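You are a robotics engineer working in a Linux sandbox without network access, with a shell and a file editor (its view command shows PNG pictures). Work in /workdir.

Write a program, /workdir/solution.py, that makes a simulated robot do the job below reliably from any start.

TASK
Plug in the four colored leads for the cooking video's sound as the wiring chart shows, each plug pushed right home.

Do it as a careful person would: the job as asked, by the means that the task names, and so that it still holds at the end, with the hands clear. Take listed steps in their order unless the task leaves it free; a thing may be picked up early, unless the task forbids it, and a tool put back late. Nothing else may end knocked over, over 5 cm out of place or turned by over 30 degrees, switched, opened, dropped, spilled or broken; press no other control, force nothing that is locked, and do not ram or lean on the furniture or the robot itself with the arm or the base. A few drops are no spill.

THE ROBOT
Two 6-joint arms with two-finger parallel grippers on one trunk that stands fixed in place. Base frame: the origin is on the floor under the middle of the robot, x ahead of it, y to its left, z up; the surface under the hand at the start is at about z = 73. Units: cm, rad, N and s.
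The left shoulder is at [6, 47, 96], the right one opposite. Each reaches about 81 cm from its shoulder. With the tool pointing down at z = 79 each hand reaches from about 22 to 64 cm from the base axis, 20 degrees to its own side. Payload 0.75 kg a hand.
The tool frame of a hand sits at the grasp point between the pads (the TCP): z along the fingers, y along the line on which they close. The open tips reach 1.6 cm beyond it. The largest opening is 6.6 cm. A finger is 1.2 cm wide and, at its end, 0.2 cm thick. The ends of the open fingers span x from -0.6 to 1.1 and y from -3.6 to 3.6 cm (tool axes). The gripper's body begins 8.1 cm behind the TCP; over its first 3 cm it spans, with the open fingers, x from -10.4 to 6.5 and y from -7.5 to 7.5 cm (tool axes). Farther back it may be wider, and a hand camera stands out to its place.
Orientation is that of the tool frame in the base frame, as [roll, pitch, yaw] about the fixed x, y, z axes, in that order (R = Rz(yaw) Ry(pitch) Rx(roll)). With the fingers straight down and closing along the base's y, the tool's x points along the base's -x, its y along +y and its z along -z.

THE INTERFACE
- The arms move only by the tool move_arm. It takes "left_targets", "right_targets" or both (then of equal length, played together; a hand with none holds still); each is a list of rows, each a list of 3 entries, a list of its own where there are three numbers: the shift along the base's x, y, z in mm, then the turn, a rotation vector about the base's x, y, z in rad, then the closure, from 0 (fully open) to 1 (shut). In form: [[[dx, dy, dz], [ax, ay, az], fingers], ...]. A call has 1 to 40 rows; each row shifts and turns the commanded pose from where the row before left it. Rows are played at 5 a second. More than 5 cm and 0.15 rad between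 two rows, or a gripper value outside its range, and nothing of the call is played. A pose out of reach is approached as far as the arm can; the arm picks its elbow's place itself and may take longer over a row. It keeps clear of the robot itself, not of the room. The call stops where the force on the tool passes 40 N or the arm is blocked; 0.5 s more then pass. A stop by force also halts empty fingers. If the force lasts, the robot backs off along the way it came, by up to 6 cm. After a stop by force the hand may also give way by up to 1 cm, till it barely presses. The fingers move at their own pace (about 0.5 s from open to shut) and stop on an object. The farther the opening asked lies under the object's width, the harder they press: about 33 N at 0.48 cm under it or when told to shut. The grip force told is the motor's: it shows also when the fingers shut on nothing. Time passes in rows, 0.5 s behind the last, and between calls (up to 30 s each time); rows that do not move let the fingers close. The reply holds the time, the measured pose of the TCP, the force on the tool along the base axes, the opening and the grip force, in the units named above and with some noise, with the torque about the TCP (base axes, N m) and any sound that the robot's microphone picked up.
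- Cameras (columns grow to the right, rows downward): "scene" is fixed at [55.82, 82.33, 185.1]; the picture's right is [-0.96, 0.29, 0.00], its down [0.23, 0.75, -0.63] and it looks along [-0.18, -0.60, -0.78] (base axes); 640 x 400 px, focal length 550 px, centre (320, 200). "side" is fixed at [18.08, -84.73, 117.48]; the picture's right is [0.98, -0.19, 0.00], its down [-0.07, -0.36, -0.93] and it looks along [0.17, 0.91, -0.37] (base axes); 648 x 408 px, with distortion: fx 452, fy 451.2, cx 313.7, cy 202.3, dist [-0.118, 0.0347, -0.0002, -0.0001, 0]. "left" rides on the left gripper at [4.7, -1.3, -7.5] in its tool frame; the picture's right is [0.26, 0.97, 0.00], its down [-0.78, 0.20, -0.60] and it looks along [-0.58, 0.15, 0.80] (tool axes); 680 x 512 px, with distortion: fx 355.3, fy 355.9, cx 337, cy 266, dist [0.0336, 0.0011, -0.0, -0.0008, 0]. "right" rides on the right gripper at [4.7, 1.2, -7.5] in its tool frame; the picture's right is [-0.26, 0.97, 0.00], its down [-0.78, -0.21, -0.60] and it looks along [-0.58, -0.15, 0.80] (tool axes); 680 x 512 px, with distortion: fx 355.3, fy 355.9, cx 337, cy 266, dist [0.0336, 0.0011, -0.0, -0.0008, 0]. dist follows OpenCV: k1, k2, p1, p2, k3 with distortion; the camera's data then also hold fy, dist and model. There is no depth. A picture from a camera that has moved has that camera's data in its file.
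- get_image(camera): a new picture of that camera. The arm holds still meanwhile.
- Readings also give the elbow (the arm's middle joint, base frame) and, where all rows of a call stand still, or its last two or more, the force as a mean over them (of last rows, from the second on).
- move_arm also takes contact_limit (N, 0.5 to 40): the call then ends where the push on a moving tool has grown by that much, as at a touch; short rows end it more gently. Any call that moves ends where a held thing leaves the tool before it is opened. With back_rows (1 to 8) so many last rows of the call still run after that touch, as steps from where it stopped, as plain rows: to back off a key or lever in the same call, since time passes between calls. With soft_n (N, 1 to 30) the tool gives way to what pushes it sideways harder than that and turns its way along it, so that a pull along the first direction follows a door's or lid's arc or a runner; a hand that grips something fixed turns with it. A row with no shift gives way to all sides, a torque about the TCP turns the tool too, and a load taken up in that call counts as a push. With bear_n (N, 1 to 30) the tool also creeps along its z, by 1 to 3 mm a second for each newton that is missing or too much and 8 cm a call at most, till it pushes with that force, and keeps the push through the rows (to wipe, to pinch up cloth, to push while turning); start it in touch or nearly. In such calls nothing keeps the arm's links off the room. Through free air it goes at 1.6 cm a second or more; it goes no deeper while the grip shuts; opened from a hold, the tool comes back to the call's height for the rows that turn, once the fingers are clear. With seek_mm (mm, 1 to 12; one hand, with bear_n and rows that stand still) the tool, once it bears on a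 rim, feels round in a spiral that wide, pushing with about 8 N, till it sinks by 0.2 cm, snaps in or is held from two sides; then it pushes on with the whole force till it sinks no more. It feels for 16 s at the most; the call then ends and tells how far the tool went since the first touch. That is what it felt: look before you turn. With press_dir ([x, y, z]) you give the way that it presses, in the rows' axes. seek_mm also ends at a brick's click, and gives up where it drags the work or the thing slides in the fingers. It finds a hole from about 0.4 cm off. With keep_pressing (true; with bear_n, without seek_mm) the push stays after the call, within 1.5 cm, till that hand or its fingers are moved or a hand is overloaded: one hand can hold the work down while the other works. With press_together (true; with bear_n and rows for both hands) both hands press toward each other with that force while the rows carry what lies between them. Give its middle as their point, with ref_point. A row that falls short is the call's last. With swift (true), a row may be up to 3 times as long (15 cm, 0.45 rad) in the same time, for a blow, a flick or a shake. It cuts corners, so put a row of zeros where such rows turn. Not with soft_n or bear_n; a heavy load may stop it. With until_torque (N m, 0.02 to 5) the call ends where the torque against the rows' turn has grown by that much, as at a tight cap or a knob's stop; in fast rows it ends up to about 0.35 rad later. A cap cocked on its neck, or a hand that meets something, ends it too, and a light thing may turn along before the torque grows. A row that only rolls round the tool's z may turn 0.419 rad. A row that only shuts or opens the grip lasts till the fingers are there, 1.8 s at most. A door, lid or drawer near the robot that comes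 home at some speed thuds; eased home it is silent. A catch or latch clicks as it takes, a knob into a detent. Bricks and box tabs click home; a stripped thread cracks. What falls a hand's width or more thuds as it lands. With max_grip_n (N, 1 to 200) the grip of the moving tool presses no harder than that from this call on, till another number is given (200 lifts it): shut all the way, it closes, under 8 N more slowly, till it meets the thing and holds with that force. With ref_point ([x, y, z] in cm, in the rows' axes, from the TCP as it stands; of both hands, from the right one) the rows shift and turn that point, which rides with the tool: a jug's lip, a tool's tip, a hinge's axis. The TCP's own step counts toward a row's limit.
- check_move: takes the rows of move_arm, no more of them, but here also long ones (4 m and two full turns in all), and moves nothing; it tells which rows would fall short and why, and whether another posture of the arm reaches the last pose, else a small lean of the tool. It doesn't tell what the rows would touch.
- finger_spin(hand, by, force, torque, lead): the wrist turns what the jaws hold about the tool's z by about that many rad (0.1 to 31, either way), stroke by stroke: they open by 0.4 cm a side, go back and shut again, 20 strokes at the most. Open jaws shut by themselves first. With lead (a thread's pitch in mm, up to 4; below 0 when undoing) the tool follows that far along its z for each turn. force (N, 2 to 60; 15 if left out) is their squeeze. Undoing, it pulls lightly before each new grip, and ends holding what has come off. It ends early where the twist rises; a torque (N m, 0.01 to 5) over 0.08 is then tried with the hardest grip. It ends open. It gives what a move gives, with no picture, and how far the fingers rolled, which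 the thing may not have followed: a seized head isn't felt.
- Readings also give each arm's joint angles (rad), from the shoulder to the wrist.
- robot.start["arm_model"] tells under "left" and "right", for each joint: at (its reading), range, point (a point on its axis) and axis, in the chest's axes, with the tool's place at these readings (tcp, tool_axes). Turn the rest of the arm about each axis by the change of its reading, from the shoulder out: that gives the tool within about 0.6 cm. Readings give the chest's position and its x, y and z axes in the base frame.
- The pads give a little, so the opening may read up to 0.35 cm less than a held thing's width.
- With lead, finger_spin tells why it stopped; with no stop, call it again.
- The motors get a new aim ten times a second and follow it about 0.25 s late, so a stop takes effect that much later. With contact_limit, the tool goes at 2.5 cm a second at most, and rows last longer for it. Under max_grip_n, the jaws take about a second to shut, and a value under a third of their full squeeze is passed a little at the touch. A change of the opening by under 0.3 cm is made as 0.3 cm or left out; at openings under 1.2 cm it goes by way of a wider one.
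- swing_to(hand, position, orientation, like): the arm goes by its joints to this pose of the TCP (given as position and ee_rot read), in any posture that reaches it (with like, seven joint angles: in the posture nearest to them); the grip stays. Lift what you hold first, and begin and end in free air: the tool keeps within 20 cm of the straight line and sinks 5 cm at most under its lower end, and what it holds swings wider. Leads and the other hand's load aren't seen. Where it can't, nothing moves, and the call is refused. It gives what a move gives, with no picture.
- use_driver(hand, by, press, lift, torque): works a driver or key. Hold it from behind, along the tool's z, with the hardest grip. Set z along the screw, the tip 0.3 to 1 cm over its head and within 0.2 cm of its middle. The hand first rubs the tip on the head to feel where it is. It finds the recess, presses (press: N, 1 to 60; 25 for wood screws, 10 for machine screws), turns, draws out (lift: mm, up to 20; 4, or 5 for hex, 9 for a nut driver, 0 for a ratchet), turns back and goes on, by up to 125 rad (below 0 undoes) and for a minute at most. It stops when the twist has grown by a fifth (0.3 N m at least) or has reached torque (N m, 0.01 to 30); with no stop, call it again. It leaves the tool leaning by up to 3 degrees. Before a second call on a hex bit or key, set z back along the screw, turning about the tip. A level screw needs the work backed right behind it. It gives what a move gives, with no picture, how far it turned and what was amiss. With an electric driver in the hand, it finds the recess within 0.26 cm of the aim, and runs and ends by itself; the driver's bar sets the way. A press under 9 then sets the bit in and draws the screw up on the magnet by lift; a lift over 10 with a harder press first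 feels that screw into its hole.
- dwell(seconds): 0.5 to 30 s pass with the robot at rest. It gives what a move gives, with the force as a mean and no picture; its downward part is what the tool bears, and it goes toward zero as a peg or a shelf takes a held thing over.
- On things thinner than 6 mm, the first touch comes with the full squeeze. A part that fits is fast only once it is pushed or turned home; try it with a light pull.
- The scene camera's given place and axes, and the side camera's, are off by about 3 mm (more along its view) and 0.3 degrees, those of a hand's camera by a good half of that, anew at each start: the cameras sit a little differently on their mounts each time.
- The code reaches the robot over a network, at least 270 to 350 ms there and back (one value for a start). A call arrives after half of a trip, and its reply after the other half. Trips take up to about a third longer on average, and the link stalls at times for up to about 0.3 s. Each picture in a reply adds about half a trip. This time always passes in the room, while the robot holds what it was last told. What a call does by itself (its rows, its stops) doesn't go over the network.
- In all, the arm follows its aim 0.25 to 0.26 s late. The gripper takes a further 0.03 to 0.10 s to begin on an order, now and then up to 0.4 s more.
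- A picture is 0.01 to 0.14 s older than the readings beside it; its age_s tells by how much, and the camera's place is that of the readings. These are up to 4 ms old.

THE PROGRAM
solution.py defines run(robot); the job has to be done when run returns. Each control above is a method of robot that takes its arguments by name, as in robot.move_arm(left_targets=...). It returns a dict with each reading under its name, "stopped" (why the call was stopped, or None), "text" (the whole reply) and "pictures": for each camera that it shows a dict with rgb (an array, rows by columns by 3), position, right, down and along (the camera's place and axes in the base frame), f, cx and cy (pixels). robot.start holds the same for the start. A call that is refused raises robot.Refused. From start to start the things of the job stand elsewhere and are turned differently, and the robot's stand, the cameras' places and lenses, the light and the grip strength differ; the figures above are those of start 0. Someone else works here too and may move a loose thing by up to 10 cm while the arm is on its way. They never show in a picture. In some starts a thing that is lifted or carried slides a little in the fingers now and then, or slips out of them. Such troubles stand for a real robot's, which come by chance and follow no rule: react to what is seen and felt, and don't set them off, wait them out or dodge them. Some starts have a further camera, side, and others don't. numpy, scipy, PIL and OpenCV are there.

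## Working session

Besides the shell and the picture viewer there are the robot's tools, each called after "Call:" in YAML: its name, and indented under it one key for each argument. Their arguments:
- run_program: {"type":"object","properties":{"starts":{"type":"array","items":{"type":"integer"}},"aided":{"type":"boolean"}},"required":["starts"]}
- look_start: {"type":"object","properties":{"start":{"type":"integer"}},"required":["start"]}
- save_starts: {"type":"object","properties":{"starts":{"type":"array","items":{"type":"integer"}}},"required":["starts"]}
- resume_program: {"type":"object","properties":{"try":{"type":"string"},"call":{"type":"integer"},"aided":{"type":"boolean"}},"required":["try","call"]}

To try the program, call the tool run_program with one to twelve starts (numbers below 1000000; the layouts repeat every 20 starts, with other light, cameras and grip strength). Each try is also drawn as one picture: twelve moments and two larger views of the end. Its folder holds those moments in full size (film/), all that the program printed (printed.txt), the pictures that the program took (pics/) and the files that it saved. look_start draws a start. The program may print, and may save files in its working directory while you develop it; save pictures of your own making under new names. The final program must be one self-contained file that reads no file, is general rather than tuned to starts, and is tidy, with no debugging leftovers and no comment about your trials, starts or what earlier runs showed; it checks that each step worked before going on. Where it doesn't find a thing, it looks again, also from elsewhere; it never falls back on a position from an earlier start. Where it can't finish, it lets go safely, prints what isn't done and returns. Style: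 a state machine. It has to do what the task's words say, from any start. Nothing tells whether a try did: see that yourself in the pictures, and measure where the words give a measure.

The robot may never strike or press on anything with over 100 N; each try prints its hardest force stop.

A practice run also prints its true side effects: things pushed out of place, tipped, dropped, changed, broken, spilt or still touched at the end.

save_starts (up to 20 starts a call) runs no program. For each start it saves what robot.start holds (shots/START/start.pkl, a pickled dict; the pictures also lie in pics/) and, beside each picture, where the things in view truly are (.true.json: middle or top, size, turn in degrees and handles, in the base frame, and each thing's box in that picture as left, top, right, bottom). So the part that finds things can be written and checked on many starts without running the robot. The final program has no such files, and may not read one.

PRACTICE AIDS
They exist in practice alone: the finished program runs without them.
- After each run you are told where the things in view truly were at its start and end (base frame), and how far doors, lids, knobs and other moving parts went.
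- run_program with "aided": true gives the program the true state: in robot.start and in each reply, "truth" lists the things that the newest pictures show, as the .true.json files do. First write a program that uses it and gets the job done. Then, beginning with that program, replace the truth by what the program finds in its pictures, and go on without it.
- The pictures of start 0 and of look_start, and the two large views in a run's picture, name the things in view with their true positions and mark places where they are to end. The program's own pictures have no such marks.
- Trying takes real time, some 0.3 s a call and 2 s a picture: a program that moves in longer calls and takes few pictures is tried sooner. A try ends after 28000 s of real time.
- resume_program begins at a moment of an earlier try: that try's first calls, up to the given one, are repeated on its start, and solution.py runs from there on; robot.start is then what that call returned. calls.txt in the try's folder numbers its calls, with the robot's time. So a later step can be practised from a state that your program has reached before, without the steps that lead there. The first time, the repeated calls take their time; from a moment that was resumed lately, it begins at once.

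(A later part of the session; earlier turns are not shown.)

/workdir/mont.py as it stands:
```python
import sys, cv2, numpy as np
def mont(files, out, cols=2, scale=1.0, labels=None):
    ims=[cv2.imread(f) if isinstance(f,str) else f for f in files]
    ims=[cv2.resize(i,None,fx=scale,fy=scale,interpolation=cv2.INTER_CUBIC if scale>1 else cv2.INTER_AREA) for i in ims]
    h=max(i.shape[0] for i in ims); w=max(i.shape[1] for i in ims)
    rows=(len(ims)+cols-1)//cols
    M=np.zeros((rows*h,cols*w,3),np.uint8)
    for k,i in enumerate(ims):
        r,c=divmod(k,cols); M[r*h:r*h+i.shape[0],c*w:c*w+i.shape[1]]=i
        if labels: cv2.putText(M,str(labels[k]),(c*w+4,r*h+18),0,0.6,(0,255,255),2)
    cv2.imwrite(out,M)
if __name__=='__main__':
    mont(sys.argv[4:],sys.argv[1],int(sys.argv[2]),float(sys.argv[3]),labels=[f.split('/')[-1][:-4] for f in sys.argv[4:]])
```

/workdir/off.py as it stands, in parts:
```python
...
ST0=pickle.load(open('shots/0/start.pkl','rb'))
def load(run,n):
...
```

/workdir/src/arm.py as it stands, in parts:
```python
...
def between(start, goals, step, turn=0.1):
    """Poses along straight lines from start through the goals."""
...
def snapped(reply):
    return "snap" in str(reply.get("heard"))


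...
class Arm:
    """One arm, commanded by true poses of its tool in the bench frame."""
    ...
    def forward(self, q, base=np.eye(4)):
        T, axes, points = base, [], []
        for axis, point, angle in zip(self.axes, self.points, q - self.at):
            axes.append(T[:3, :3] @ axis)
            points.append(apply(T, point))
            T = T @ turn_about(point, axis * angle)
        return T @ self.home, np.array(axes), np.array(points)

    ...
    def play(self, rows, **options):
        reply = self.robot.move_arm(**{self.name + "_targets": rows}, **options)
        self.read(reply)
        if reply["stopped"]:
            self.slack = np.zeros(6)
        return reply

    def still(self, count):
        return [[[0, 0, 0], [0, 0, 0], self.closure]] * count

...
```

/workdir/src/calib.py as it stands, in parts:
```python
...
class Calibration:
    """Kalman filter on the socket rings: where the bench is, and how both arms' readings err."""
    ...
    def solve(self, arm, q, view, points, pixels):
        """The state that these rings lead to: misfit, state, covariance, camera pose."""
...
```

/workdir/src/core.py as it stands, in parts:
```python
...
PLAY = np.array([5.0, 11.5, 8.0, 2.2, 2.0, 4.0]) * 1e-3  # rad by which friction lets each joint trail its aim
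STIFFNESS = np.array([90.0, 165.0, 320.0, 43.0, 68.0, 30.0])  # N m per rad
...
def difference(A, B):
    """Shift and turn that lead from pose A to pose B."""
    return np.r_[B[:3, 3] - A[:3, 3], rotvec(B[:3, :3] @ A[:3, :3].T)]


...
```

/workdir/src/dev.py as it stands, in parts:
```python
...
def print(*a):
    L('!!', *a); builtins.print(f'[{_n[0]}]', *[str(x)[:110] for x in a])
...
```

```bash
cd /workdir && cut -c1-170 runs/011_start0/log.txt | head -150
```

```text
[12 c27 t52] red microphone OUT left tilt 29 at [-17.   18.1   0.7] 4 
[14 c37 t65]    grip True [0.12 0.26 1.38] pitch -0.7 share 0.88 ring True gap 1.38
[14 c38 t72]   align roll -36
[15 c40 t73]    grip True [0.1  0.18 1.35] pitch -0.6 share 0.91 ring True gap 1.38
[15 c46 t92]    bear 15 seek_mm from [-0.27  0.12 -0.02] short -0.24 turn [ 0.1  1.1 -1.8] F [-2.  0.  2.] SNAP gap 1.38
[15 c48 t98]    bear 18 soft_n from [ 3.23 -0.07 -0.22] short -0.29 turn [ 0.2  2.4 -2.1] F [-21.   3.   3.]  gap 1.38
[15 c49 t101]    bear 24 soft_n from [ 3.29 -0.32 -0.49] short -0.31 turn [-0.   1.  -1.1] F [-33.   3.   4.]  gap 1.4
[16 c55 t110]    short red microphone OUT -0.07 share 0.92
[16 c55 t110] mixer MIC 1 left tilt 35 at [-16.5  10.1   0.7] 3 
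[17 c57 t117] mixer MIC 1 left tilt 8 at [-15.9  10.7   0.8] -29 
[19 c67 t132]    grip True [-0.03  0.16  1.08] pitch -0.6 share 0.91 ring False gap 1.4
[19 c68 t136]   align roll 0
[20 c71 t139]    grip True [-0.02  0.18  1.13] pitch -0.7 share 0.92 ring True gap 1.4
[20 c77 t151]    bear 15 seek_mm from [-0.28 -0.09 -0.07] short 1.07 turn [ 0.9  2.1 -0.3] F [-1.  1.  1.]  gap 1.4
[20 c79 t157]    bear 18 soft_n from [ 1.92 -0.04 -0.22] short -0.09 turn [ 1.3  3.  -0.4] F [-28.  14.   4.] SNAP gap 1.4
[21 c85 t166]    short mixer MIC 1 -0.02 share 0.89
[21 c85 t166] blue microphone OUT left tilt 41 at [-11.6   0.6   0.8] 13 
[23 c95 t181]    grip True [0.28 0.19 1.5 ] pitch -0.4 share 0.62 ring False gap 1.38
[23 c96 t185]   align roll 12
[24 c98 t186]    grip True [0.3  0.2  1.52] pitch -0.4 share 0.86 ring True gap 1.38
[24 c104 t205]    bear 15 seek_mm from [-0.19  0.06  0.  ] short -0.15 turn [ 0.7  1.3 -0. ] F [-1.  0.  2.] SNAP gap 1.38
[24 c106 t211]    bear 18 soft_n from [ 3.14  0.06 -0.09] short -0.20 turn [0.5 1.7 0. ] F [-22.   3.   5.]  gap 1.4
[24 c107 t214]    bear 24 soft_n from [ 3.2   0.06 -0.31] short -0.22 turn [ 0.2  0.4 -0.3] F [-30.   4.   7.]  gap 1.4
[24 c108 t216]    stop stopped in row 4 (left hand): the force on the tool passed its limit at 40 N (the readings are from 
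[24 c108 t216]    bear 30 soft_n from [ 3.22  0.04 -0.35] short -0.19 turn [-0.  -0.1  0.3] F [-1. -1.  3.]  gap 1.4
[24 c109 t218]    stop stopped in row 5 (left hand): the force on the tool passed its limit at 40 N (the readings are from 
[24 c109 t218]    bear 30 soft_n from [ 3.19  0.06 -0.34] short -0.19 turn [0.7 1.3 0.6] F [-2. -0.  5.]  gap 1.4
[25 c114 t224]    short blue microphone OUT -0.06 share 0.90
[25 c114 t224] mixer MIC 2 left tilt 29 at [-13.3  -8.5   0.8] 10 
[28 c126 t242]    grip True [-0.16  0.2   1.5 ] pitch -0.7 share 0.92 ring False gap 1.38
[28 c127 t247]   align roll 0
[29 c129 t248]    grip True [-0.13  0.19  1.49] pitch -0.5 share 0.90 ring True gap 1.38
[29 c135 t262]    bear 15 seek_mm from [-0.21  0.11  0.  ] short 1.09 turn [ 0.9  1.3 -0.7] F [-0.  1.  3.]  gap 1.38
[29 c138 t269]    bear 18 soft_n from [ 1.9  -0.05 -0.18] short 0.91 turn [ 0.6  1.6 -1.2] F [-16.   4.   3.]  gap 1.4
[29 c139 t272]    stop stopped in row 13 (left hand): the force on the tool passed its limit at 40 N (the readings are from
[29 c139 t272]    bear 24 soft_n from [ 2.09 -0.12 -0.42] short -0.11 turn [ 0.2  1.6 -1.1] F [ 2. -3.  4.] SNAP gap 1.41
[30 c144 t279]    short mixer MIC 2 -0.05 share 0.91
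[30 c145 t285] mixer LINE right tilt 29 at [ -7.4 -20.1   0.7] -22 
[32 c155 t298]    grip True [ 0.04 -0.25  1.49] pitch -1.0 share 0.90 ring False gap 1.19
[32 c156 t302]   align roll 12
[33 c158 t304]    grip True [ 0.04 -0.23  1.38] pitch -0.7 share 0.91 ring True gap 1.19
[33 c164 t319]    bear 15 seek_mm from [-0.29 -0.01 -0.08] short 0.42 turn [-1.   1.8  1.4] F [-1. -2.  1.]  gap 1.19
[33 c166 t323]    stop stopped in row 5 (right hand): the force on the tool passed its limit at 40 N (the readings are from
[33 c166 t323]    bear 18 soft_n from [ 0.97  0.06 -0.26] short 0.38 turn [-1.5  1.7 -0.1] F [-2. -3.  2.]  gap 1.19
[33 c167 t324]    stop stopped in row 5 (right hand): the force on the tool passed its limit at 40 N (the readings are from
[33 c167 t324]    bear 24 soft_n from [ 1.02  0.12 -0.36] short 0.36 turn [-1.2  1.7 -0. ] F [2. 5. 4.]  gap 1.2
[33 c168 t326]    stop stopped in row 5 (right hand): the force on the tool passed its limit at 40 N (the readings are from
[33 c168 t326]    bear 30 soft_n from [ 1.04  0.15 -0.47] short 0.34 turn [-1.2  1.8  0. ] F [5. 6. 5.]  gap 1.2
[33 c169 t328]    stop stopped in row 5 (right hand): the force on the tool passed its limit at 40 N (the readings are from
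[33 c169 t328]    bear 30 soft_n from [ 1.06  0.17 -0.55] short 0.33 turn [-1.3  1.7 -0. ] F [4. 7. 5.]  gap 1.2
[34 c177 t343]    short mixer LINE 0.41 share 0.88
[34 c177 t343] !! regrip mixer LINE
[34 c184 t354]    stop stopped in row 5 (right hand): the force on the tool passed its limit at 40 N (the readings are from
[34 c184 t354]    bear 18 soft_n from [ 0.96 -0.1  -0.15] short 0.44 turn [-1.1  1.7  0.3] F [-4. -4.  2.]  gap 1.2
[34 c185 t356]    stop stopped in row 5 (right hand): the force on the tool passed its limit at 40 N (the readings are from
[34 c185 t356]    bear 24 soft_n from [ 0.96 -0.04 -0.35] short 0.44 turn [-1.3  2.1 -0.2] F [2. 4. 4.]  gap 1.2
[34 c186 t357]    stop stopped in row 5 (right hand): the force on the tool passed its limit at 40 N (the readings are from
[34 c186 t357]    bear 30 soft_n from [ 0.96 -0.02 -0.48] short 0.42 turn [-1.4  1.7  0.1] F [3. 5. 4.]  gap 1.2
[34 c187 t359]    stop stopped in row 5 (right hand): the force on the tool passed its limit at 40 N (the readings are from
[34 c187 t359]    bear 30 soft_n from [ 0.98 -0.01 -0.56] short 0.42 turn [-1.2  1.8 -0.2] F [4. 7. 4.]  gap 1.2
[35 c193 t369]    short mixer LINE 0.55 share 0.90
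[35 c193 t369] !! regrip mixer LINE
[35 c200 t381]    stop stopped in row 10 (right hand): the force on the tool passed its limit at 40 N (the readings are fro
[35 c200 t381]    bear 18 soft_n from [ 0.85  0.02 -0.01] short 0.53 turn [-1.6  3.   1. ] F [-1. -1.  3.]  gap 1.2
[35 c201 t382]    stop stopped in row 5 (right hand): the force on the tool passed its limit at 40 N (the readings are from
[35 c201 t382]    bear 24 soft_n from [ 0.87  0.12 -0.26] short 0.52 turn [-1.3  2.1 -0.2] F [-0.  0.  4.]  gap 1.22
[35 c202 t384]    stop stopped in row 5 (right hand): the force on the tool passed its limit at 40 N (the readings are from
[35 c202 t384]    bear 30 soft_n from [ 0.88  0.13 -0.42] short 0.54 turn [-1.2  1.8  0.1] F [3. 4. 4.]  gap 1.2
[35 c203 t386]    stop stopped in row 5 (right hand): the force on the tool passed its limit at 40 N (the readings are from
[35 c203 t386]    bear 30 soft_n from [ 0.86  0.12 -0.55] short 0.52 turn [-1.4  1.7  0.1] F [3. 4. 3.]  gap 1.2
[36 c211 t399]    short mixer LINE 0.48 share 0.91
[36 c211 t399] monitor AUDIO right tilt 29 at [-10.6 -27.4   0.7] -23 
[38 c221 t413]    grip True [-0.04 -0.17  1.55] pitch -1.1 share 0.86 ring False gap 1.19
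[38 c222 t418]   align roll 0
[39 c224 t419]    grip True [-0.02 -0.12  1.55] pitch -1.2 share 0.89 ring True gap 1.19
[39 c230 t441]    bear 15 seek_mm from [-0.38 -0.09 -0.08] short -0.06 turn [-0.9  2.2  0.9] F [-0.  1.  2.] SNAP gap 1.19
[39 c234 t450]    stop stopped in row 12 (right hand): the force on the tool passed its limit at 40 N (the readings are fro
[39 c234 t450]    bear 18 soft_n from [ 1.46  0.   -0.15] short -0.09 turn [-1.2  3.   0.6] F [0. 0. 3.]  gap 1.2
[39 c235 t452]    stop stopped in row 5 (right hand): the force on the tool passed its limit at 40 N (the readings are from
[39 c235 t452]    bear 24 soft_n from [ 1.49  0.06 -0.46] short -0.10 turn [-1.2  2.  -0.4] F [0. 2. 4.]  gap 1.2
[39 c236 t453]    stop stopped in row 5 (right hand): the force on the tool passed its limit at 40 N (the readings are from
[39 c236 t453]    bear 30 soft_n from [ 1.5   0.04 -0.56] short -0.09 turn [-1.3  2.3 -0.2] F [4. 3. 4.]  gap 1.2
[39 c237 t455]    stop stopped in row 5 (right hand): the force on the tool passed its limit at 40 N (the readings are from
[39 c237 t455]    bear 30 soft_n from [ 1.49  0.   -0.73] short -0.08 turn [-1.2  2.2 -0.3] F [3. 3. 6.]  gap 1.2
[40 c242 t462]    short monitor AUDIO -0.01 share 0.92
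[40 c242 t462] mixer POWER right tilt 29 at [-13.7 -41.6   0.7] -38 
[42 c252 t477]    grip True [ 0.03 -0.11  1.5 ] pitch -0.9 share 0.86 ring False gap 1.19
[42 c253 t482]   align roll 12
[43 c256 t484]    grip True [ 0.02 -0.1   1.47] pitch -1.1 share 0.83 ring True gap 1.19
[43 c262 t497]    bear 15 seek_mm from [-0.21 -0.04  0.05] short 0.03 turn [-2.1  3.1  1.1] F [-2. -1.  2.] SNAP gap 1.19
[43 c264 t502]    stop stopped in row 11 (right hand): the force on the tool passed its limit at 40 N (the readings are fro
[43 c264 t502]    bear 18 soft_n from [ 0.96  0.02 -0.07] short -0.01 turn [-1.7  3.2  1. ] F [0. 1. 2.]  gap 1.19
[43 c265 t504]    stop stopped in row 5 (right hand): the force on the tool passed its limit at 40 N (the readings are from
[43 c265 t504]    bear 24 soft_n from [ 1.01  0.11 -0.37] short -0.04 turn [-1.6  2.1  0.2] F [2. 3. 3.]  gap 1.19
[43 c266 t506]    stop stopped in row 5 (right hand): the force on the tool passed its limit at 40 N (the readings are from
[43 c266 t506]    bear 30 soft_n from [ 1.04  0.11 -0.56] short -0.02 turn [-1.5  1.8  0.1] F [4. 4. 4.]  gap 1.19
[43 c267 t507]    stop stopped in row 5 (right hand): the force on the tool passed its limit at 40 N (the readings are from
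[43 c267 t507]    bear 30 soft_n from [ 1.02  0.13 -0.64] short -0.00 turn [-1.6  2.5  0.2] F [3. 4. 5.]  gap 1.19
[44 c272 t514]    short mixer POWER 0.02 share 0.92
[44 c272 t514] battery 12 V right tilt 29 at [-18.7 -47.8   0.6] -38 
[47 c284 t532]    grip True [ 0.07 -0.09  1.61] pitch -0.8 share 0.84 ring False gap 1.19
[47 c285 t538]   align roll -12
[48 c288 t541]    grip True [ 0.05 -0.09  1.63] pitch -0.9 share 0.86 ring True gap 1.19
[48 c294 t557]    bear 15 seek_mm from [-0.32 -0.13  0.01] short -0.04 turn [-0.8  1.7  0.5] F [1. 1. 0.] SNAP gap 1.19
[48 c296 t563]    bear 18 soft_n from [ 1.06 -0.06 -0.06] short -0.11 turn [-0.5  2.5 -0. ] F [-22.  -4.   5.]  gap 1.19
[48 c297 t566]    bear 24 soft_n from [ 1.11 -0.02 -0.23] short -0.11 turn [-0.1  1.4  0.4] F [-33.  -6.   6.]  gap 1.2
[48 c298 t568]    stop stopped in row 3 (right hand): the force on the tool passed its limit at 40 N (the readings are from
[48 c298 t568]    bear 30 soft_n from [ 1.11  0.01 -0.31] short -0.08 turn [-0.2  0.2 -0.2] F [0. 1. 3.]  gap 1.2
[48 c299 t570]    stop stopped in row 6 (right hand): the force on the tool passed its limit at 40 N (the readings are from
[48 c299 t570]    bear 30 soft_n from [ 1.08 -0.05 -0.3 ] short -0.12 turn [-0.9  2.3 -1.1] F [0. 1. 4.]  gap 1.2
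[49 c304 t576]    short battery 12 V 0.01 share 0.93
[50 c306 t580]    short mixer LINE 0.52 share 0.91
[50 c306 t580] !! regrip mixer LINE
[50 c313 t592]    stop stopped in row 11 (right hand): the force on the tool passed its limit at 40 N (the readings are fro
[50 c313 t592]    bear 18 soft_n from [ 0.89 -0.03 -0.01] short 0.48 turn [-2.   3.2  1.4] F [2. 3. 4.]  gap 1.2
[50 c314 t594]    stop stopped in row 5 (right hand): the force on the tool passed its limit at 40 N (the readings are from
[50 c314 t594]    bear 24 soft_n from [ 0.92  0.12 -0.37] short 0.45 turn [-1.1  1.6 -0. ] F [2. 5. 4.]  gap 1.2
[50 c315 t596]    stop stopped in row 5 (right hand): the force on the tool passed its limit at 40 N (the readings are from
[50 c315 t596]    bear 30 soft_n from [ 0.95  0.11 -0.51] short 0.44 turn [-1.4  1.7  0.1] F [2. 6. 4.]  gap 1.2
[50 c316 t598]    stop stopped in row 5 (right hand): the force on the tool passed its limit at 40 N (the readings are from
[50 c316 t598]    bear 30 soft_n from [ 0.96  0.13 -0.64] short 0.45 turn [-1.3  1.9  0. ] F [4. 6. 4.]  gap 1.2
[51 c324 t611]    short mixer LINE 0.56 share 0.90
[51 c324 t611] !! regrip mixer LINE
[51 c331 t622]    stop stopped in row 5 (right hand): the force on the tool passed its limit at 40 N (the readings are from
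[51 c331 t622]    bear 18 soft_n from [ 0.82 -0.01 -0.03] short 0.57 turn [-1.3  1.6  0.4] F [-1. -2.  1.]  gap 1.19
[51 c332 t623]    stop stopped in row 5 (right hand): the force on the tool passed its limit at 40 N (the readings are from
[51 c332 t623]    bear 24 soft_n from [ 0.83  0.04 -0.19] short 0.58 turn [-1.6  1.9  0.1] F [1. 3. 4.]  gap 1.19
[51 c333 t625]    stop stopped in row 5 (right hand): the force on the tool passed its limit at 40 N (the readings are from
[51 c333 t625]    bear 30 soft_n from [ 0.82  0.05 -0.32] short 0.59 turn [-1.3  1.8  0.1] F [1. 2. 3.]  gap 1.19
[51 c334 t627]    stop stopped in row 5 (right hand): the force on the tool passed its limit at 40 N (the readings are from
[51 c334 t627]    bear 30 soft_n from [ 0.81  0.04 -0.47] short 0.57 turn [-1.5  1.8  0.2] F [3. 6. 5.]  gap 1.19
[52 c339 t634]    short mixer LINE 0.48 share 0.88
[53 c341 t636]    short mixer LINE 0.49 share 0.86
[53 c341 t636] !! regrip mixer LINE
[53 c348 t649]    stop stopped in row 11 (right hand): the force on the tool passed its limit at 40 N (the readings are fro
[53 c348 t649]    bear 18 soft_n from [ 0.85 -0.18 -0.13] short 0.60 turn [-2.1  2.9  2.3] F [-4. -4.  6.]  gap 0.26
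[53 c349 t650]    stop stopped in row 5 (right hand): the force on the tool passed its limit at 40 N (the readings are from
[53 c349 t650]    bear 24 soft_n from [ 0.8   0.15 -0.1 ] short 0.61 turn [-1.7  1.6  1.1] F [-1. -1.  3.]  gap 0.26
[53 c350 t652]    stop stopped in row 5 (right hand): the force on the tool passed its limit at 40 N (the readings are from
[53 c350 t652]    bear 30 soft_n from [ 0.79  0.25 -0.24] short 0.62 turn [-1.5  1.4  0.9] F [2. 6. 4.]  gap 0.24
[53 c351 t654]    stop stopped in row 5 (right hand): the force on the tool passed its limit at 40 N (the readings are from
[53 c351 t654]    bear 30 soft_n from [ 0.78  0.38 -0.33] short 0.59 turn [-1.7  1.9  1.1] F [2. 4. 5.]  gap 0.26
[54 c359 t668]    short mixer LINE 0.55 share 0.76
[54 c359 t668] !! regrip mixer LINE
[54 c365 t677] !! mixer LINE: the fingers missed the plug
[56 c373 t692]    short red microphone OUT -0.03 share 0.92
[57 c375 t696]    short mixer MIC 1 0.03 share 0.93
[58 c377 t700]    short blue microphone OUT -0.01 share 0.91
[59 c379 t704]    short mixer MIC 2 -0.05 share 0.90
[60 c382 t713]    short monitor AUDIO 0.02 share 0.92
```

```bash
cd /workdir && cut -c1-170 runs/011_start4/log.txt | grep -v 'stop stopped' | grep -v 'grip True' | head -70; cat > a1.py <<'E'
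from off import *
import sys
class R: start=ST0
C=Calibration(); arms={n:Arm(R,n,C) for n in('left','right')}
for run in sys.argv[1:]:
    M=pickle.load(open(glob.glob('runs/'+run+'*')[0]+'/moves.pkl','rb'))
    prev=None
    for i,(h,q0,s0,qg,q,s,n,gap,w) in enumerate(M):
        a=arms[h]; T,ax,pt=a.forward(q); T0=a.forward(q0)[0]; d=T[:3,3]-T0[:3,3]
        if gap<1.5 and 0.25<d[0]<0.6 and T[2,3]>77:
            nxt=M[i+1]; d2=a.forward(nxt[4])[0][:3,3]-a.forward(nxt[1])[0][:3,3]
            if 0.25<d2[0]<0.6: continue
            J=np.c_[np.cross(ax,T[:3,3]-pt)/100,ax]
            go=np.linalg.solve(J.T,np.eye(6)[0])
            print(h,T[:3,3].round(0),'q',q,'W',w[:3].round(),'model',-np.linalg.solve(J,PLAY*STIFFNESS*np.sign(go))[:3].round(),'tau',(-J@w).round(1))
E
python3 a1.py 011_start0 011_start4
```

```text
[12 c27 t55] red microphone OUT left tilt 29 at [-12.5  25.1   0.7] 34 
[14 c38 t75]   align roll -36
[15 c47 t94]    bear 15 seek_mm from [-0.36 -0.02 -0.11] short 0.94 turn [ 0.2  1.7 -1.4] F [-2.  2.  3.]  gap 1.39
[15 c49 t99]    bear 18 soft_n from [ 2.05 -0.22 -0.2 ] short 0.75 turn [ 0.7  2.  -1.7] F [-24.   3.   5.]  gap 1.39
[15 c50 t103]    bear 24 soft_n from [ 2.25 -0.35 -0.44] short -0.26 turn [ 0.2  0.6 -0.5] F [-33.   3.   4.] SNAP gap 1.39
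[16 c56 t112]    short red microphone OUT -0.04 share 0.89
[16 c56 t112] mixer MIC 1 left tilt 29 at [-8.1 18.5  0.7] 34 
[18 c67 t135]   align roll 0
[19 c81 t160]    bear 15 seek_mm from [-0.15 -0.1  -0.06] short 1.19 turn [0.7 1.9 0.4] F [-2.  2.  2.]  gap 1.39
[19 c83 t165]    bear 18 soft_n from [ 1.8  -0.01 -0.1 ] short -0.10 turn [ 1.2  1.4 -0.6] F [-20.   6.   6.] SNAP gap 1.39
[20 c88 t172]    short mixer MIC 1 -0.01 share 0.90
[20 c88 t172] blue microphone OUT left tilt 41 at [-10.1   1.2   0.7] 17 
[22 c99 t191]   align roll 0
[23 c107 t204]    bear 15 seek_mm from [-0.23  0.06 -0.  ] short 1.03 turn [ 0.4  0.3 -0.5] F [-2. -0.  4.]  gap 1.39
[23 c109 t210]    bear 18 soft_n from [ 1.95 -0.   -0.12] short 0.57 turn [ 0.4  1.6 -1.5] F [-22.   7.   1.]  gap 1.39
[23 c110 t214]    bear 24 soft_n from [ 2.43 -0.08 -0.22] short -0.19 turn [ 0.1  0.4 -0.7] F [-31.   7.   6.] SNAP gap 1.4
[24 c116 t222]    short blue microphone OUT 0.03 share 0.91
[24 c116 t222] mixer MIC 2 left tilt 29 at [-7.5 -6.3  0.7] 16 
[27 c129 t244]   align roll 0
[28 c137 t260]    bear 15 seek_mm from [-0.12 -0.04  0.03] short -0.02 turn [ 0.8  0.3 -1.1] F [-2.  2.  2.] SNAP gap 1.39
[28 c139 t266]    bear 18 soft_n from [ 3.01 -0.08 -0.04] short -0.10 turn [ 1.3  2.  -0.9] F [-14.  -2.   4.]  gap 1.39
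[28 c140 t268]    bear 24 soft_n from [ 3.1  -0.19 -0.29] short -0.06 turn [ 0.7  1.  -0. ] F [-1.  2.  3.]  gap 1.39
[28 c141 t271]    bear 30 soft_n from [ 3.06 -0.14 -0.34] short -0.07 turn [ 2.   3.6 -0.7] F [ 1. -3.  5.]  gap 1.4
[28 c142 t273]    bear 30 soft_n from [ 3.07 -0.19 -0.68] short -0.08 turn [1.4 2.2 0.3] F [ 1. -1.  3.]  gap 1.4
[29 c147 t280]    short mixer MIC 2 -0.0 share 0.92
[29 c148 t285] mixer LINE right tilt 29 at [-10.2 -18.2   0.7] 16 
[31 c159 t304]   align roll 12
[32 c168 t330]    bear 15 seek_mm from [-0.25 -0.11  0.02] short -0.08 turn [-1.1  4.2  2.4] F [-0. -2.  0.] SNAP gap 1.19
[32 c170 t334]    bear 18 soft_n from [ 1.48  0.12 -0.27] short -0.09 turn [-1.9  3.2  1.2] F [-3. -4.  2.]  gap 1.21
[32 c171 t336]    bear 24 soft_n from [ 1.49  0.2  -0.56] short -0.09 turn [-1.6  1.9 -0. ] F [0. 1. 3.]  gap 1.21
[32 c172 t338]    bear 30 soft_n from [ 1.49  0.22 -0.69] short -0.08 turn [-1.6  1.8  0.1] F [3. 4. 5.]  gap 1.21
[32 c173 t340]    bear 30 soft_n from [ 1.48  0.2  -0.82] short -0.06 turn [-1.5  2.   0.2] F [2. 3. 5.]  gap 1.21
[33 c179 t349]    short mixer LINE -0.02 share 0.90
[33 c179 t349] monitor AUDIO right tilt 29 at [ -9.1 -25.8   0.7] 7 
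[35 c190 t367]   align roll 0
[36 c209 t397]    bear 15 seek_mm from [-0.26  0.    0.02] short 0.03 turn [-1.7  1.5  0.8] F [-0. -1.  2.] SNAP gap 1.19
[36 c211 t403]    bear 18 soft_n from [ 1.37  0.01 -0.11] short -0.11 turn [-1.   2.4  0.6] F [-21.  -7.   5.]  gap 1.19
[36 c212 t406]    bear 24 soft_n from [ 1.51  0.11 -0.3 ] short -0.10 turn [-0.6  1.   0.7] F [-3. -3.  1.]  gap 1.21
[36 c213 t408]    bear 30 soft_n from [ 1.5   0.09 -0.38] short -0.10 turn [-1.5  2.4 -0.4] F [-2. -2.  4.]  gap 1.21
[36 c214 t410]    bear 30 soft_n from [ 1.5   0.07 -0.58] short -0.16 turn [-1.6  2.2 -0.3] F [-3. -1.  2.]  gap 1.21
[37 c219 t417]    short monitor AUDIO -0.01 share 0.91
[37 c219 t417] mixer POWER right tilt 29 at [ -7.1 -29.7   0.7] -8 
[39 c230 t435]   align roll 0
[41 c234 t439]    grip False [0.06 0.04 1.55] pitch -1.2 share 0.54 ring True gap 1.19
[42 c243 t456]    bear 15 seek_mm from [-0.23 -0.02 -0.11] short 0.01 turn [-0.6  0.8 -0.3] F [0. 4. 3.] SNAP gap 1.19
[42 c246 t464]    bear 18 soft_n from [ 0.98 -0.02 -0.05] short -0.05 turn [-1.4  3.1  1.7] F [-12.   3.   4.]  gap 1.19
[42 c247 t466]    bear 24 soft_n from [ 1.05  0.1  -0.24] short -0.05 turn [-0.7  0.9  0.2] F [1. 1. 1.]  gap 1.21
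[42 c248 t468]    bear 30 soft_n from [ 1.05  0.07 -0.26] short -0.09 turn [-1.4  2.3  0. ] F [-0.  1.  3.]  gap 1.21
[42 c249 t470]    bear 30 soft_n from [ 1.09  0.06 -0.47] short -0.09 turn [-1.7  1.8 -0.4] F [1. 5. 4.]  gap 1.21
[43 c255 t479]    short mixer POWER 0.01 share 0.92
[43 c255 t479] battery 12 V right tilt 29 at [ -8.2 -37.7   0.7] -8 
[46 c268 t500]   align roll -12
[47 c275 t515]    bear 15 seek_mm from [-0.29  0.02  0.06] short -0.10 turn [-0.8  1.3  0.4] F [-1. -0.  1.] SNAP gap 1.19
[47 c277 t521]    bear 18 soft_n from [ 1.1  -0.06 -0.06] short -0.17 turn [-0.5  2.1 -0.3] F [-26.  -6.   5.]  gap 1.19
[47 c278 t524]    bear 24 soft_n from [ 1.17 -0.04 -0.33] short -0.19 turn [-0.3  0.9  0.1] F [-31.  -6.   4.]  gap 1.19
[47 c279 t526]    bear 30 soft_n from [ 1.19 -0.03 -0.39] short -0.17 turn [-0.4  0.3 -0.1] F [-0. -0.  3.]  gap 1.19
[47 c280 t528]    bear 30 soft_n from [ 1.17 -0.09 -0.38] short -0.18 turn [-1.1  2.1 -0.8] F [-1.  2.  5.]  gap 1.19
[48 c285 t535]    short battery 12 V 0.02 share 0.92
[49 c288 t542]    short red microphone OUT -0.0 share 0.92
[50 c290 t548]    short mixer MIC 1 0.02 share 0.88
[51 c292 t551]    short blue microphone OUT -0.01 share 0.92
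[52 c294 t555]    short mixer MIC 2 0.0 share 0.89
[53 c297 t565]    short mixer LINE 0.02 share 0.91
[54 c299 t569]    short monitor AUDIO -0.01 share 0.90
[55 c301 t572]    short mixer POWER 0.02 share 0.91
[56 c303 t577]    short battery 12 V 0.03 share 0.92
[56 c304 t581] end dict_values([0, 0, 0, 0, 0, 0, 0, 0])
left [45. 36. 78.] q [ 0.06  0.44  2.3   1.89  0.51 -1.62] W [-4.  1.  1.] model [-14.  -1.   6.] tau [-0.3 -0.3 -1.6  0.3 -0.   0. ]
left [47. 36. 78.] q [ 0.05  0.46  2.24  1.84  0.5  -1.56] W [-3. -1.  3.] model [-14.  -1.   6.] tau [-0.6  0.7 -0.7  0.1 -0.4 -0.1]
left [46. 14. 79.] q [ 0.74  0.74  1.39 -0.14  0.92  0.77] W [ 7. -5. -4.] model [-16.  13.   2.] tau [ 0.6 -0.5  2.   0.2  1.6 -0. ]
left [48. 14. 79.] q [ 0.71  0.78  1.31 -0.13  0.95  0.72] W [-5.  3.  1.] model [-18.  14.   2.] tau [-0.3 -0.3 -1.5 -0.2 -1.  -0.1]
left [45. 23. 79.] q [ 0.8   0.54  2.01 -1.35  0.62  1.83] W [ 3. -5. -5.] model [-11.  10.   5.] tau [-1.  -1.1  1.1  0.   1.  -0.1]
left [47. 23. 79.] q [ 0.77  0.57  1.95 -1.34  0.61  1.77] W [-5.  3.  2.] model [-12.  10.   5.] tau [ 0.3 -0.1 -1.7 -0.5 -0.6 -0.1]
left [45.  8. 79.] q [ 0.93  0.74  1.48 -0.65  0.71  1.33] W [ 3. -7. -4.] model [-13.  15.   3.] tau [-1.4 -1.   1.4 -0.   1.3  0. ]
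left [47.  9. 79.] q [ 0.89  0.76  1.42 -0.61  0.72  1.27] W [-6.  6.  2.] model [-14.  16.   3.] tau [ 0.3 -0.5 -2.4 -0.3 -1.4 -0. ]
right [48. -1. 79.] q [ 0.94  0.89  1.18 -0.52  0.68  1.29] W [-6. -6.  1.] model [-16. -20.   3.] tau [-0.1 -0.8 -2.2 -0.3 -1.2 -0. ]
right [49. -1. 79.] q [ 0.92  0.93  1.11 -0.5   0.7   1.24] W [-6. -7.  2.] model [-17. -21.   3.] tau [ 0.4 -0.4 -2.1 -0.2 -1.5 -0. ]
right [ 49. -14.  79.] q [ 0.79  0.68  1.59 -0.69  0.62  1.24] W [-4. -3.  2.] model [-14. -13.   3.] tau [ 0.3  0.4 -1.2 -0.1 -0.8  0. ]
right [48. -5. 79.] q [ 0.88  0.78  1.38 -0.53  0.59  1.27] W [-5. -6.  1.] model [-15. -16.   3.] tau [ 0.6 -0.5 -2.2 -0.2 -1.2 -0. ]
right [49. -6. 79.] q [ 0.85  0.81  1.33 -0.5   0.6   1.21] W [-6. -7.  2.] model [-16. -16.   3.] tau [ 0.5 -0.4 -2.3 -0.2 -1.4 -0. ]
right [ 49. -29.  80.] q [ 0.59  0.54  1.88 -0.94  0.59  1.24] W [-6. -3.  1.] model [-14.  -8.   4.] tau [ 0.2 -0.4 -2.1 -0.4 -0.9 -0. ]
left [44. 36. 79.] q [ 0.02  0.41  2.4   2.09  0.61 -1.76] W [-3. -1.  2.] model [-13.  -2.   7.] tau [-0.6  0.2 -0.7  0.2 -0.3 -0. ]
left [41. 14. 78.] q [ 0.92  0.6   1.77 -0.72  0.62  1.51] W [ 1.  0. -4.] model [-11.  13.   4.] tau [ 0.4 -2.  -1.  -0.2 -0.   0. ]
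left [43. 15. 79.] q [ 0.86  0.6   1.75 -0.68  0.62  1.42] W [-5.  4.  2.] model [-12.  12.   4.] tau [ 0.1 -0.  -1.8 -0.3 -1.  -0. ]
left [42. 15. 79.] q [ 0.89  0.57  1.79 -0.7   0.63  1.47] W [-4.  4.  2.] model [-12.  12.   3.] tau [ 0.1 -0.1 -1.6 -0.2 -0.8 -0. ]
left [43. 15. 79.] q [ 0.86  0.6   1.75 -0.69  0.62  1.41] W [-4.  4.  2.] model [-12.  12.   4.] tau [ 0.2 -0.1 -1.7 -0.2 -0.9  0.1]
left [43. 25. 79.] q [ 0.75  0.47  2.17 -1.61  0.51  2.27] W [-4.  2.  2.] model [-11.   9.   5.] tau [ 0.2  0.2 -1.1 -0.3 -0.3 -0.1]
left [41.  9. 78.] q [ 0.98  0.69  1.58 -0.62  0.74  1.46] W [ 2. -1.  2.] model [-11.  15.   3.] tau [0.3 1.3 1.3 0.3 0.2 0. ]
left [43. 10. 79.] q [ 0.93  0.7   1.55 -0.59  0.74  1.38] W [-4.  4.  2.] model [-12.  15.   3.] tau [-0.1 -0.1 -1.5 -0.2 -0.9 -0. ]
right [42.  0. 79.] q [ 1.02  0.81  1.34 -0.58  0.64  1.43] W [-3. -3. -2.] model [-13. -18.   3.] tau [-0.2 -2.2 -2.2 -0.4 -0.8 -0. ]
right [44. -2. 79.] q [ 0.97  0.81  1.33 -0.54  0.64  1.35] W [-5. -8.  3.] model [-14. -18.   3.] tau [ 0.8  0.1 -2.1 -0.1 -1.5 -0. ]
right [ 42. -15.  79.] q [ 0.9   0.58  1.8  -0.83  0.59  1.5 ] W [ 4.  6. -3.] model [-11. -12.   4.] tau [-0.8 -0.3  1.9  0.2  1.1  0. ]
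right [ 44. -15.  79.] q [ 0.85  0.59  1.76 -0.77  0.6   1.4 ] W [-4. -5.  2.] model [-12. -12.   3.] tau [ 0.5 -0.2 -2.1 -0.3 -1.2 -0. ]
right [ 44. -15.  79.] q [ 0.85  0.59  1.75 -0.77  0.6   1.39] W [-5. -5.  2.] model [-12. -12.   3.] tau [ 0.4 -0.  -2.1 -0.3 -1.1 -0. ]
right [ 44. -15.  79.] q [ 0.85  0.59  1.76 -0.77  0.6   1.4 ] W [-5. -6.  1.] model [-12. -12.   3.] tau [ 0.7 -0.5 -2.3 -0.4 -1.2 -0.1]
right [43. -6. 79.] q [ 0.98  0.76  1.4  -0.61  0.8   1.31] W [-5. -6.  1.] model [-13. -17.   3.] tau [ 0.2 -0.7 -2.3 -0.4 -1.3 -0. ]
right [45. -6. 79.] q [ 0.96  0.79  1.36 -0.6   0.8   1.28] W [-5. -7.  1.] model [-13. -17.   3.] tau [ 0.6 -0.7 -2.5 -0.3 -1.4 -0. ]
right [ 45. -29.  79.] q [ 0.64  0.45  2.05 -0.98  0.57  1.34] W [-5. -2.  2.] model [-13.  -8.   4.] tau [-0.  -0.2 -1.9 -0.4 -0.6 -0.1]
```

```bash
cd /workdir && sed -n 160,170p runs/011_start0/calls.txt; cat > a2.py <<'E'
from off import *
class R: start=ST0
a=Arm(R,'right',Calibration())
M=pickle.load(open('runs/011_start0/moves.pkl','rb'))
for i,m in enumerate(M):
    T=a.forward(m[4])[0]
    if m[0]=='right' and m[7]<1.5 and T[0,3]>47 and T[1,3]>-3: print(i,T[:3,3],list(m[4].round(5)))
E
python3 a2.py | head -5; python3 - <<'E'
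import pickle
s=pickle.load(open('/workdir/shots/0/start.pkl','rb')); print(s['arm_model']['right'])
E
```

```text
160 307.3 s move_arm
161 308.6 s move_arm
162 309.9 s move_arm
163 311.1 s move_arm
164 319.3 s move_arm
165 321.0 s move_arm
166 322.7 s move_arm
167 324.5 s move_arm
168 326.2 s move_arm
169 327.8 s move_arm
170 330.1 s move_arm
88 [47.18 -0.93 78.24] [np.float64(0.9433), np.float64(0.89118), np.float64(1.203), np.float64(-0.5384), np.float64(0.66039), np.float64(1.30483)]
89 [47.54 -0.89 78.7 ] [np.float64(0.93752), np.float64(0.89122), np.float64(1.18417), np.float64(-0.5192), np.float64(0.67505), np.float64(1.2901)]
90 [48.39 -0.7  79.26] [np.float64(0.92748), np.float64(0.90124), np.float64(1.14513), np.float64(-0.50329), np.float64(0.69097), np.float64(1.25129)]
91 [48.68 -0.76 78.77] [np.float64(0.92402), np.float64(0.91712), np.float64(1.13122), np.float64(-0.50705), np.float64(0.69216), np.float64(1.25174)]
92 [49.07 -0.78 78.7 ] [np.float64(0.91827), np.float64(0.92698), np.float64(1.11367), np.float64(-0.50019), np.float64(0.69747), np.float64(1.24442)]
{'at': [0.91228, 0.31678, 0.0, 1.33867, -0.00035, 1.50971, 0.90687], 'range': [[-3.05433, 3.05433], [-1.81514, 1.22173], [0.0, 0.0], [0.03491, 3.10669], [-3.05433, 3.05433], [-1.8326, 2.19911], [-3.05433, 3.05433]], 'point': [[6.0, -47.0, -4.81], [6.0, -47.0, 0.0], [6.0, -47.0, 0.0], [15.18, -35.13, 26.65], [27.38, -19.37, 24.96], [33.47, -11.49, 24.12], [33.33, -11.69, 13.65]], 'axis': [[0.0, 0.0, 1.0], [-0.7909, 0.6119, 0.0], [0.0, 0.0, 0.0], [-0.7909, 0.6119, 0.0], [0.6098, 0.7881, -0.0845], [-0.7909, 0.6119, -0.0004], [-0.0141, -0.0188, -0.9997]], 'slides': [False, False, False, False, False, False, False], 'tcp': [33.2, -11.87, 4.15], 'tool_axes': [[-0.9999, -0.0046, 0.0133], [-0.0048, 0.9998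, -0.0188], [-0.0133, -0.0188, -0.9997]]}
```

```bash
cd /workdir && cat > src/exp.py <<'E'

np.set_printoptions(suppress=True,precision=2,linewidth=200)
def run(robot):
    robot.start['pictures']=robot.get_image(camera='right')['pictures']
    a=Arm(robot,'right',Calibration()); a.closure=1.0
    ref=a.forward(np.array([0.91827,0.92698,1.11367,-0.50019,0.69747,1.24442]))[0]
    cmd=a.reading.copy()
    def dev():
        d=difference(a.forward(a.q)[0],ref); x=-d[0]; d[0]=0; return d,x
    def goto(lead):
        nonlocal cmd
        goal=a.forward(a.q+lead)[0]
        aims=[cmd]+between(cmd,[goal],0.7,0.03); cmd=goal
        steps=[difference(b,c) for b,c in zip(aims,aims[1:])]
        r=a.play([[list(d[:3]*10),list(d[3:]),1.0] for d in steps]+a.still(3))
        if r['stopped']: cmd=a.reading.copy()
        return r
    for it in range(26):
        T,ax,pt=a.forward(a.q); J=np.c_[np.cross(ax,T[:3,3]-pt),ax].T
        d,x=dev()
        lead=a.solve(cmd,a.q)[0]-a.q
        point=T[:3,3]+[3,0,-1.2]
        tau=np.cross(ax,point-pt)[:,0]/100
        dF=0 if it<3 else 1.5
        r=goto(lead+tau*dF/STIFFNESS+1.5*np.linalg.solve(J,d))
        d,x=dev()
        print('x %.2f'%x,-d[1:3],np.degrees(-d[3:]).round(1),'lead',((a.solve(cmd,a.q)[0]-a.q)*1e3).round(),'F',a.wrench[:3].round(),a.wrench[3:].round(1),r.get('heard') or '',(r['stopped'] or '')[30:60])
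        if snapped(r) or r['stopped']: break
    print(tau)
E
cat src/core.py src/vision.py src/calib.py src/arm.py src/exp.py > solution.py
```

```text
(no output)
```

Call:
resume_program:
  try: "runs/011_start0"
  call: 164

```text
start 0: the program ran to its end; ended at 354 s after 21 calls; force stops 3, the hardest at 40 N; side effects: av green lead a is still touched; picture: runs/012_start0/film.png
truly, at the start (base frame, cm): red lead middle [24.9, 27.4, 73.1]; red plug middle [36.7, 32.1, 73.7], turned -86.0 degrees; red plug middle [37.2, 24.1, 73.7], turned -86.0 degrees; blue lead middle [29.2, 7.8, 73.4]; blue plug middle [42.0, 14.8, 73.7], turned -77.0 degrees; blue plug middle [40.4, 5.7, 73.8], turned -80.0 degrees; green lead middle [33.5, -5.4, 73.3]; green plug middle [45.5, -6.2, 73.6], turned -112.0 degrees; green plug middle [42.3, -13.5, 73.6], turned -113.0 degrees; yellow lead middle [27.8, -23.8, 73.2]; yellow plug middle [39.0, -27.6, 73.6], turned -128.0 degrees; yellow plug middle [34.1, -33.8, 73.6], turned -128.0 degrees; mixer line knob middle [57.0, 0.9, 81.4], turned to 0.0 degrees (shut 0.0, open 270.0); mixer phones knob middle [57.0, 4.9, 81.4], turned to 0.0 degrees (shut 0.0, open 270.0); second mixer knob middle [57.0, 8.8, 81.4], turned to 0.0 degrees (shut 0.0, open 270.0); first mixer knob middle [57.0, 12.8, 81.4], turned to 0.0 degrees (shut 0.0, open 270.0)
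truly, at the end (base frame, cm): red lead middle [40.7, 23.9, 74.8]; red plug middle [52.3, 35.0, 77.6], turned -90.0 degrees; red plug middle [52.3, 14.0, 77.6], turned -90.0 degrees; blue lead middle [40.3, 17.2, 74.8]; blue plug middle [52.3, 24.0, 77.6], turned -90.0 degrees; blue plug middle [52.3, 9.0, 77.6], turned -90.0 degrees; green lead middle [35.6, -4.5, 74.4]; green plug middle [51.0, -1.1, 77.7], turned -89.0 degrees; green plug middle [42.3, -13.5, 73.6], turned -113.0 degrees; yellow lead middle [27.8, -23.8, 73.2]; yellow plug middle [39.0, -27.6, 73.6], turned -128.0 degrees; yellow plug middle [34.1, -33.8, 73.6], turned -128.0 degrees; mixer line knob middle [57.0, 0.9, 81.4], turned to 0.0 degrees (shut 0.0, open 270.0); mixer phones knob middle [57.0, 4.9, 81.4], turned to 0.0 degrees (shut 0.0, open 270.0); second mixer knob middle [57.0, 8.8, 81.4], turned to 0.0 degrees (shut 0.0, open 270.0); first mixer knob middle [57.0, 12.8, 81.4], turned to 0.0 degrees (shut 0.0, open 270.0)
truly, parts that move: mixer line knob turns from 0 (shut) to 270 (open) degrees: 0 at the start, 0 to 0 on the way, 0 at the end; mixer phones knob turns from 0 (shut) to 270 (open) degrees: 0 at the start, 0 to 0 on the way, 0 at the end; second mixer knob turns from 0 (shut) to 270 (open) degrees: 0 at the start, 0 to 0 on the way, 0 at the end; first mixer knob turns from 0 (shut) to 270 (open) degrees: 0 at the start, 0 to 0 on the way, 0 at the end
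x 1.25 [ 0.05 -0.21] [ 0.8 -0.4 -0.3] lead [ 1. -7.  6. -6. -2.  5.] F [3. 4. 2.] [-0.1  0.4 -0. ]  
x 1.20 [-0.01 -0.14] [0.  0.1 0.3] lead [ 2. -7. -6. -2. 16. -2.] F [ 3.  0. -6.] [0.2 0.1 0.2]  
x 1.19 [-0.06 -0.08] [-0.1  0.1  0. ] lead [ 3. -8. -7. -7. 17.  6.] F [ 4.  2. -7.] [0.1 0.2 0.3]  
x 1.19 [-0.05 -0.05] [-0.4 -0.2  0. ] lead [ -5. -12.  -6.  -4.  11.   4.] F [-0. -1. -7.] [0.1 0.2 0.2]  
x 1.19 [-0.03 -0.06] [-0.1  0.  -0.2] lead [-14. -16.  -5.  -1.   5.  -3.] F [ 1.  4. -5.] [-0.2  0.1  0.1]  
x 1.19 [-0.03 -0.05] [ 0.1  0.3 -0.1] lead [-21. -18.  -3. -12.   1.  -1.] F [-1.  2. -5.] [-0.  0.  0.]  
x 1.18 [-0.01 -0.06] [-0.   0.  -0.1] lead [-28. -21.  -4. -19.  -0.  -2.] F [-0.  6. -5.] [-0.1  0.3 -0. ]  
x 1.18 [-0.01 -0.05] [-0.1  0.   0.2] lead [-35. -24.  -5. -23.  -1.   1.] F [-3.  5. -6.] [-0.1  0.2 -0. ]  
x 1.18 [-0.01 -0.03] [-0.2  0.   0.2] lead [-43. -26.  -4. -29.  -4.   9.] F [-5.  0. -9.] [0.  0.4 0.2]  
x 1.18 [ 0.03 -0.  ] [-0.1 -0.2 -0.1] lead [-52. -29.  -2. -28.  -8.   7.] F [-6.  3. -8.] [0.  0.4 0.1]  
x 1.18 [ 0.02 -0.  ] [-0.2 -0.   0.1] lead [-61. -33.   1. -28. -13.   8.] F [-7.  4. -8.] [-0.   0.2  0. ]  
x 1.18 [ 0.04 -0.  ] [ 0.1 -0.1  0. ] lead [-69. -35.   1. -29. -14.   6.] F [-5.  9. -6.] [-0.2  0.3 -0. ]  
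x 1.18 [ 0.04 -0.  ] [ 0.1 -0.1  0. ] lead [-78. -36.  -2. -30. -10.   1.] F [-5. 11. -8.] [-0.3  0.3 -0. ]  
x 1.18 [0.02 0.01] [-0.   0.   0.5] lead [-84. -35.  -6. -38.  -4.  11.] F [-8.  6. -8.] [0.  0.2 0.1]  
x 1.18 [0.02 0.08] [ 0.3 -0.2 -0.4] lead [-92. -33. -12. -38.   2.   3.] F [ -7.   8. -10.] [-0.1  0.5  0.1]  
x 1.19 [-0.    0.11] [-0.2 -0.2  0.1] lead [-102.  -31.  -15.  -35.   -1.   -3.] F [-14.   1. -11.] [-0.   0.3  0.2]  
x 1.20 [-0.01  0.11] [-0.2  0.   0.4] lead [-109.  -30.  -15.  -42.   -4.   10.] F [-17.   0. -10.] [0.  0.2 0.1]  
x 1.20 [0.03 0.13] [ 0.3  0.1 -0.4] lead [-116.  -28.  -14.  -50.   -9.   10.] F [-19.  -0.  -9.] [0.  0.5 0.2]  
x 1.21 [0.04 0.13] [ 0.2  0.  -0.4] lead [-125.  -28.  -12.  -55.  -15.   -2.] F [-18.   3.  -6.] [-0.2  0.6  0. ]  
x 1.28 [-0.08  0.1 ] [-0.1  0.  -0.1] lead [0. 0. 0. 0. 0. 0.] F [-2. -3.  1.] [ 0.1 -0.2 -0. ]   the arm was blocked; the comm
[-0.46 -0.11 -0.19 -0.12 -0.06 -0.  ]
```

```bash
cd /workdir && cat > src/exp.py <<'E'

import pickle
np.set_printoptions(suppress=True,precision=2,linewidth=200)
def run(robot):
    robot.start['pictures']=robot.get_image(camera='right')['pictures']
    a=Arm(robot,'right',Calibration()); a.closure=1.0
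    cmd=a.reading.copy(); K=np.array([78,200,300,52,56,30.]); log=[]
    def goto(lead,n=4):
        nonlocal cmd
        goal=a.forward(a.q+lead)[0]
        aims=[cmd]+between(cmd,[goal],1.0,0.04); cmd=goal
        steps=[difference(b,c) for b,c in zip(aims,aims[1:])]
        r=a.play([[list(d[:3]*10),list(d[3:]),1.0] for d in steps]+a.still(n))
        if r['stopped']: cmd=a.reading.copy(); print(r['stopped'][:70])
        log.append((a.q.copy(),a.solve(cmd,a.q)[0]-a.q,a.wrench.copy(),r['stopped']))
        return r
    goto(np.zeros(6))
    for F in [(6,0,0),(12,0,0),(16,0,0),(12,8,0),(16,14,0),(20,18,0),(8,0,0),(6,-6,0),(6,-10,0),(6,0,0),(6,0,8),(6,0,14),(6,0,18),(6,0,0),(6,0,-8),(6,0,-14),(6,0,-18),(6,0,0),(0,0,0),(0,10,0),(0,15,0),(0,0,0)]:
        T,ax,pt=a.forward(a.q); point=T[:3,3]+[2.5,0,-1.2]
        goto(np.cross(ax,point-pt)@F/100/K)
        d=difference(a.forward(log[0][0])[0],a.forward(a.q)[0])
        print(F,d[:3],np.degrees(d[3:]).round(1),a.wrench[:3].round(),a.wrench[3:].round(1))
    pickle.dump(log,open('k.pkl','wb'))
E
cat src/core.py src/vision.py src/calib.py src/arm.py src/exp.py > solution.py
```

```text
(no output)
```

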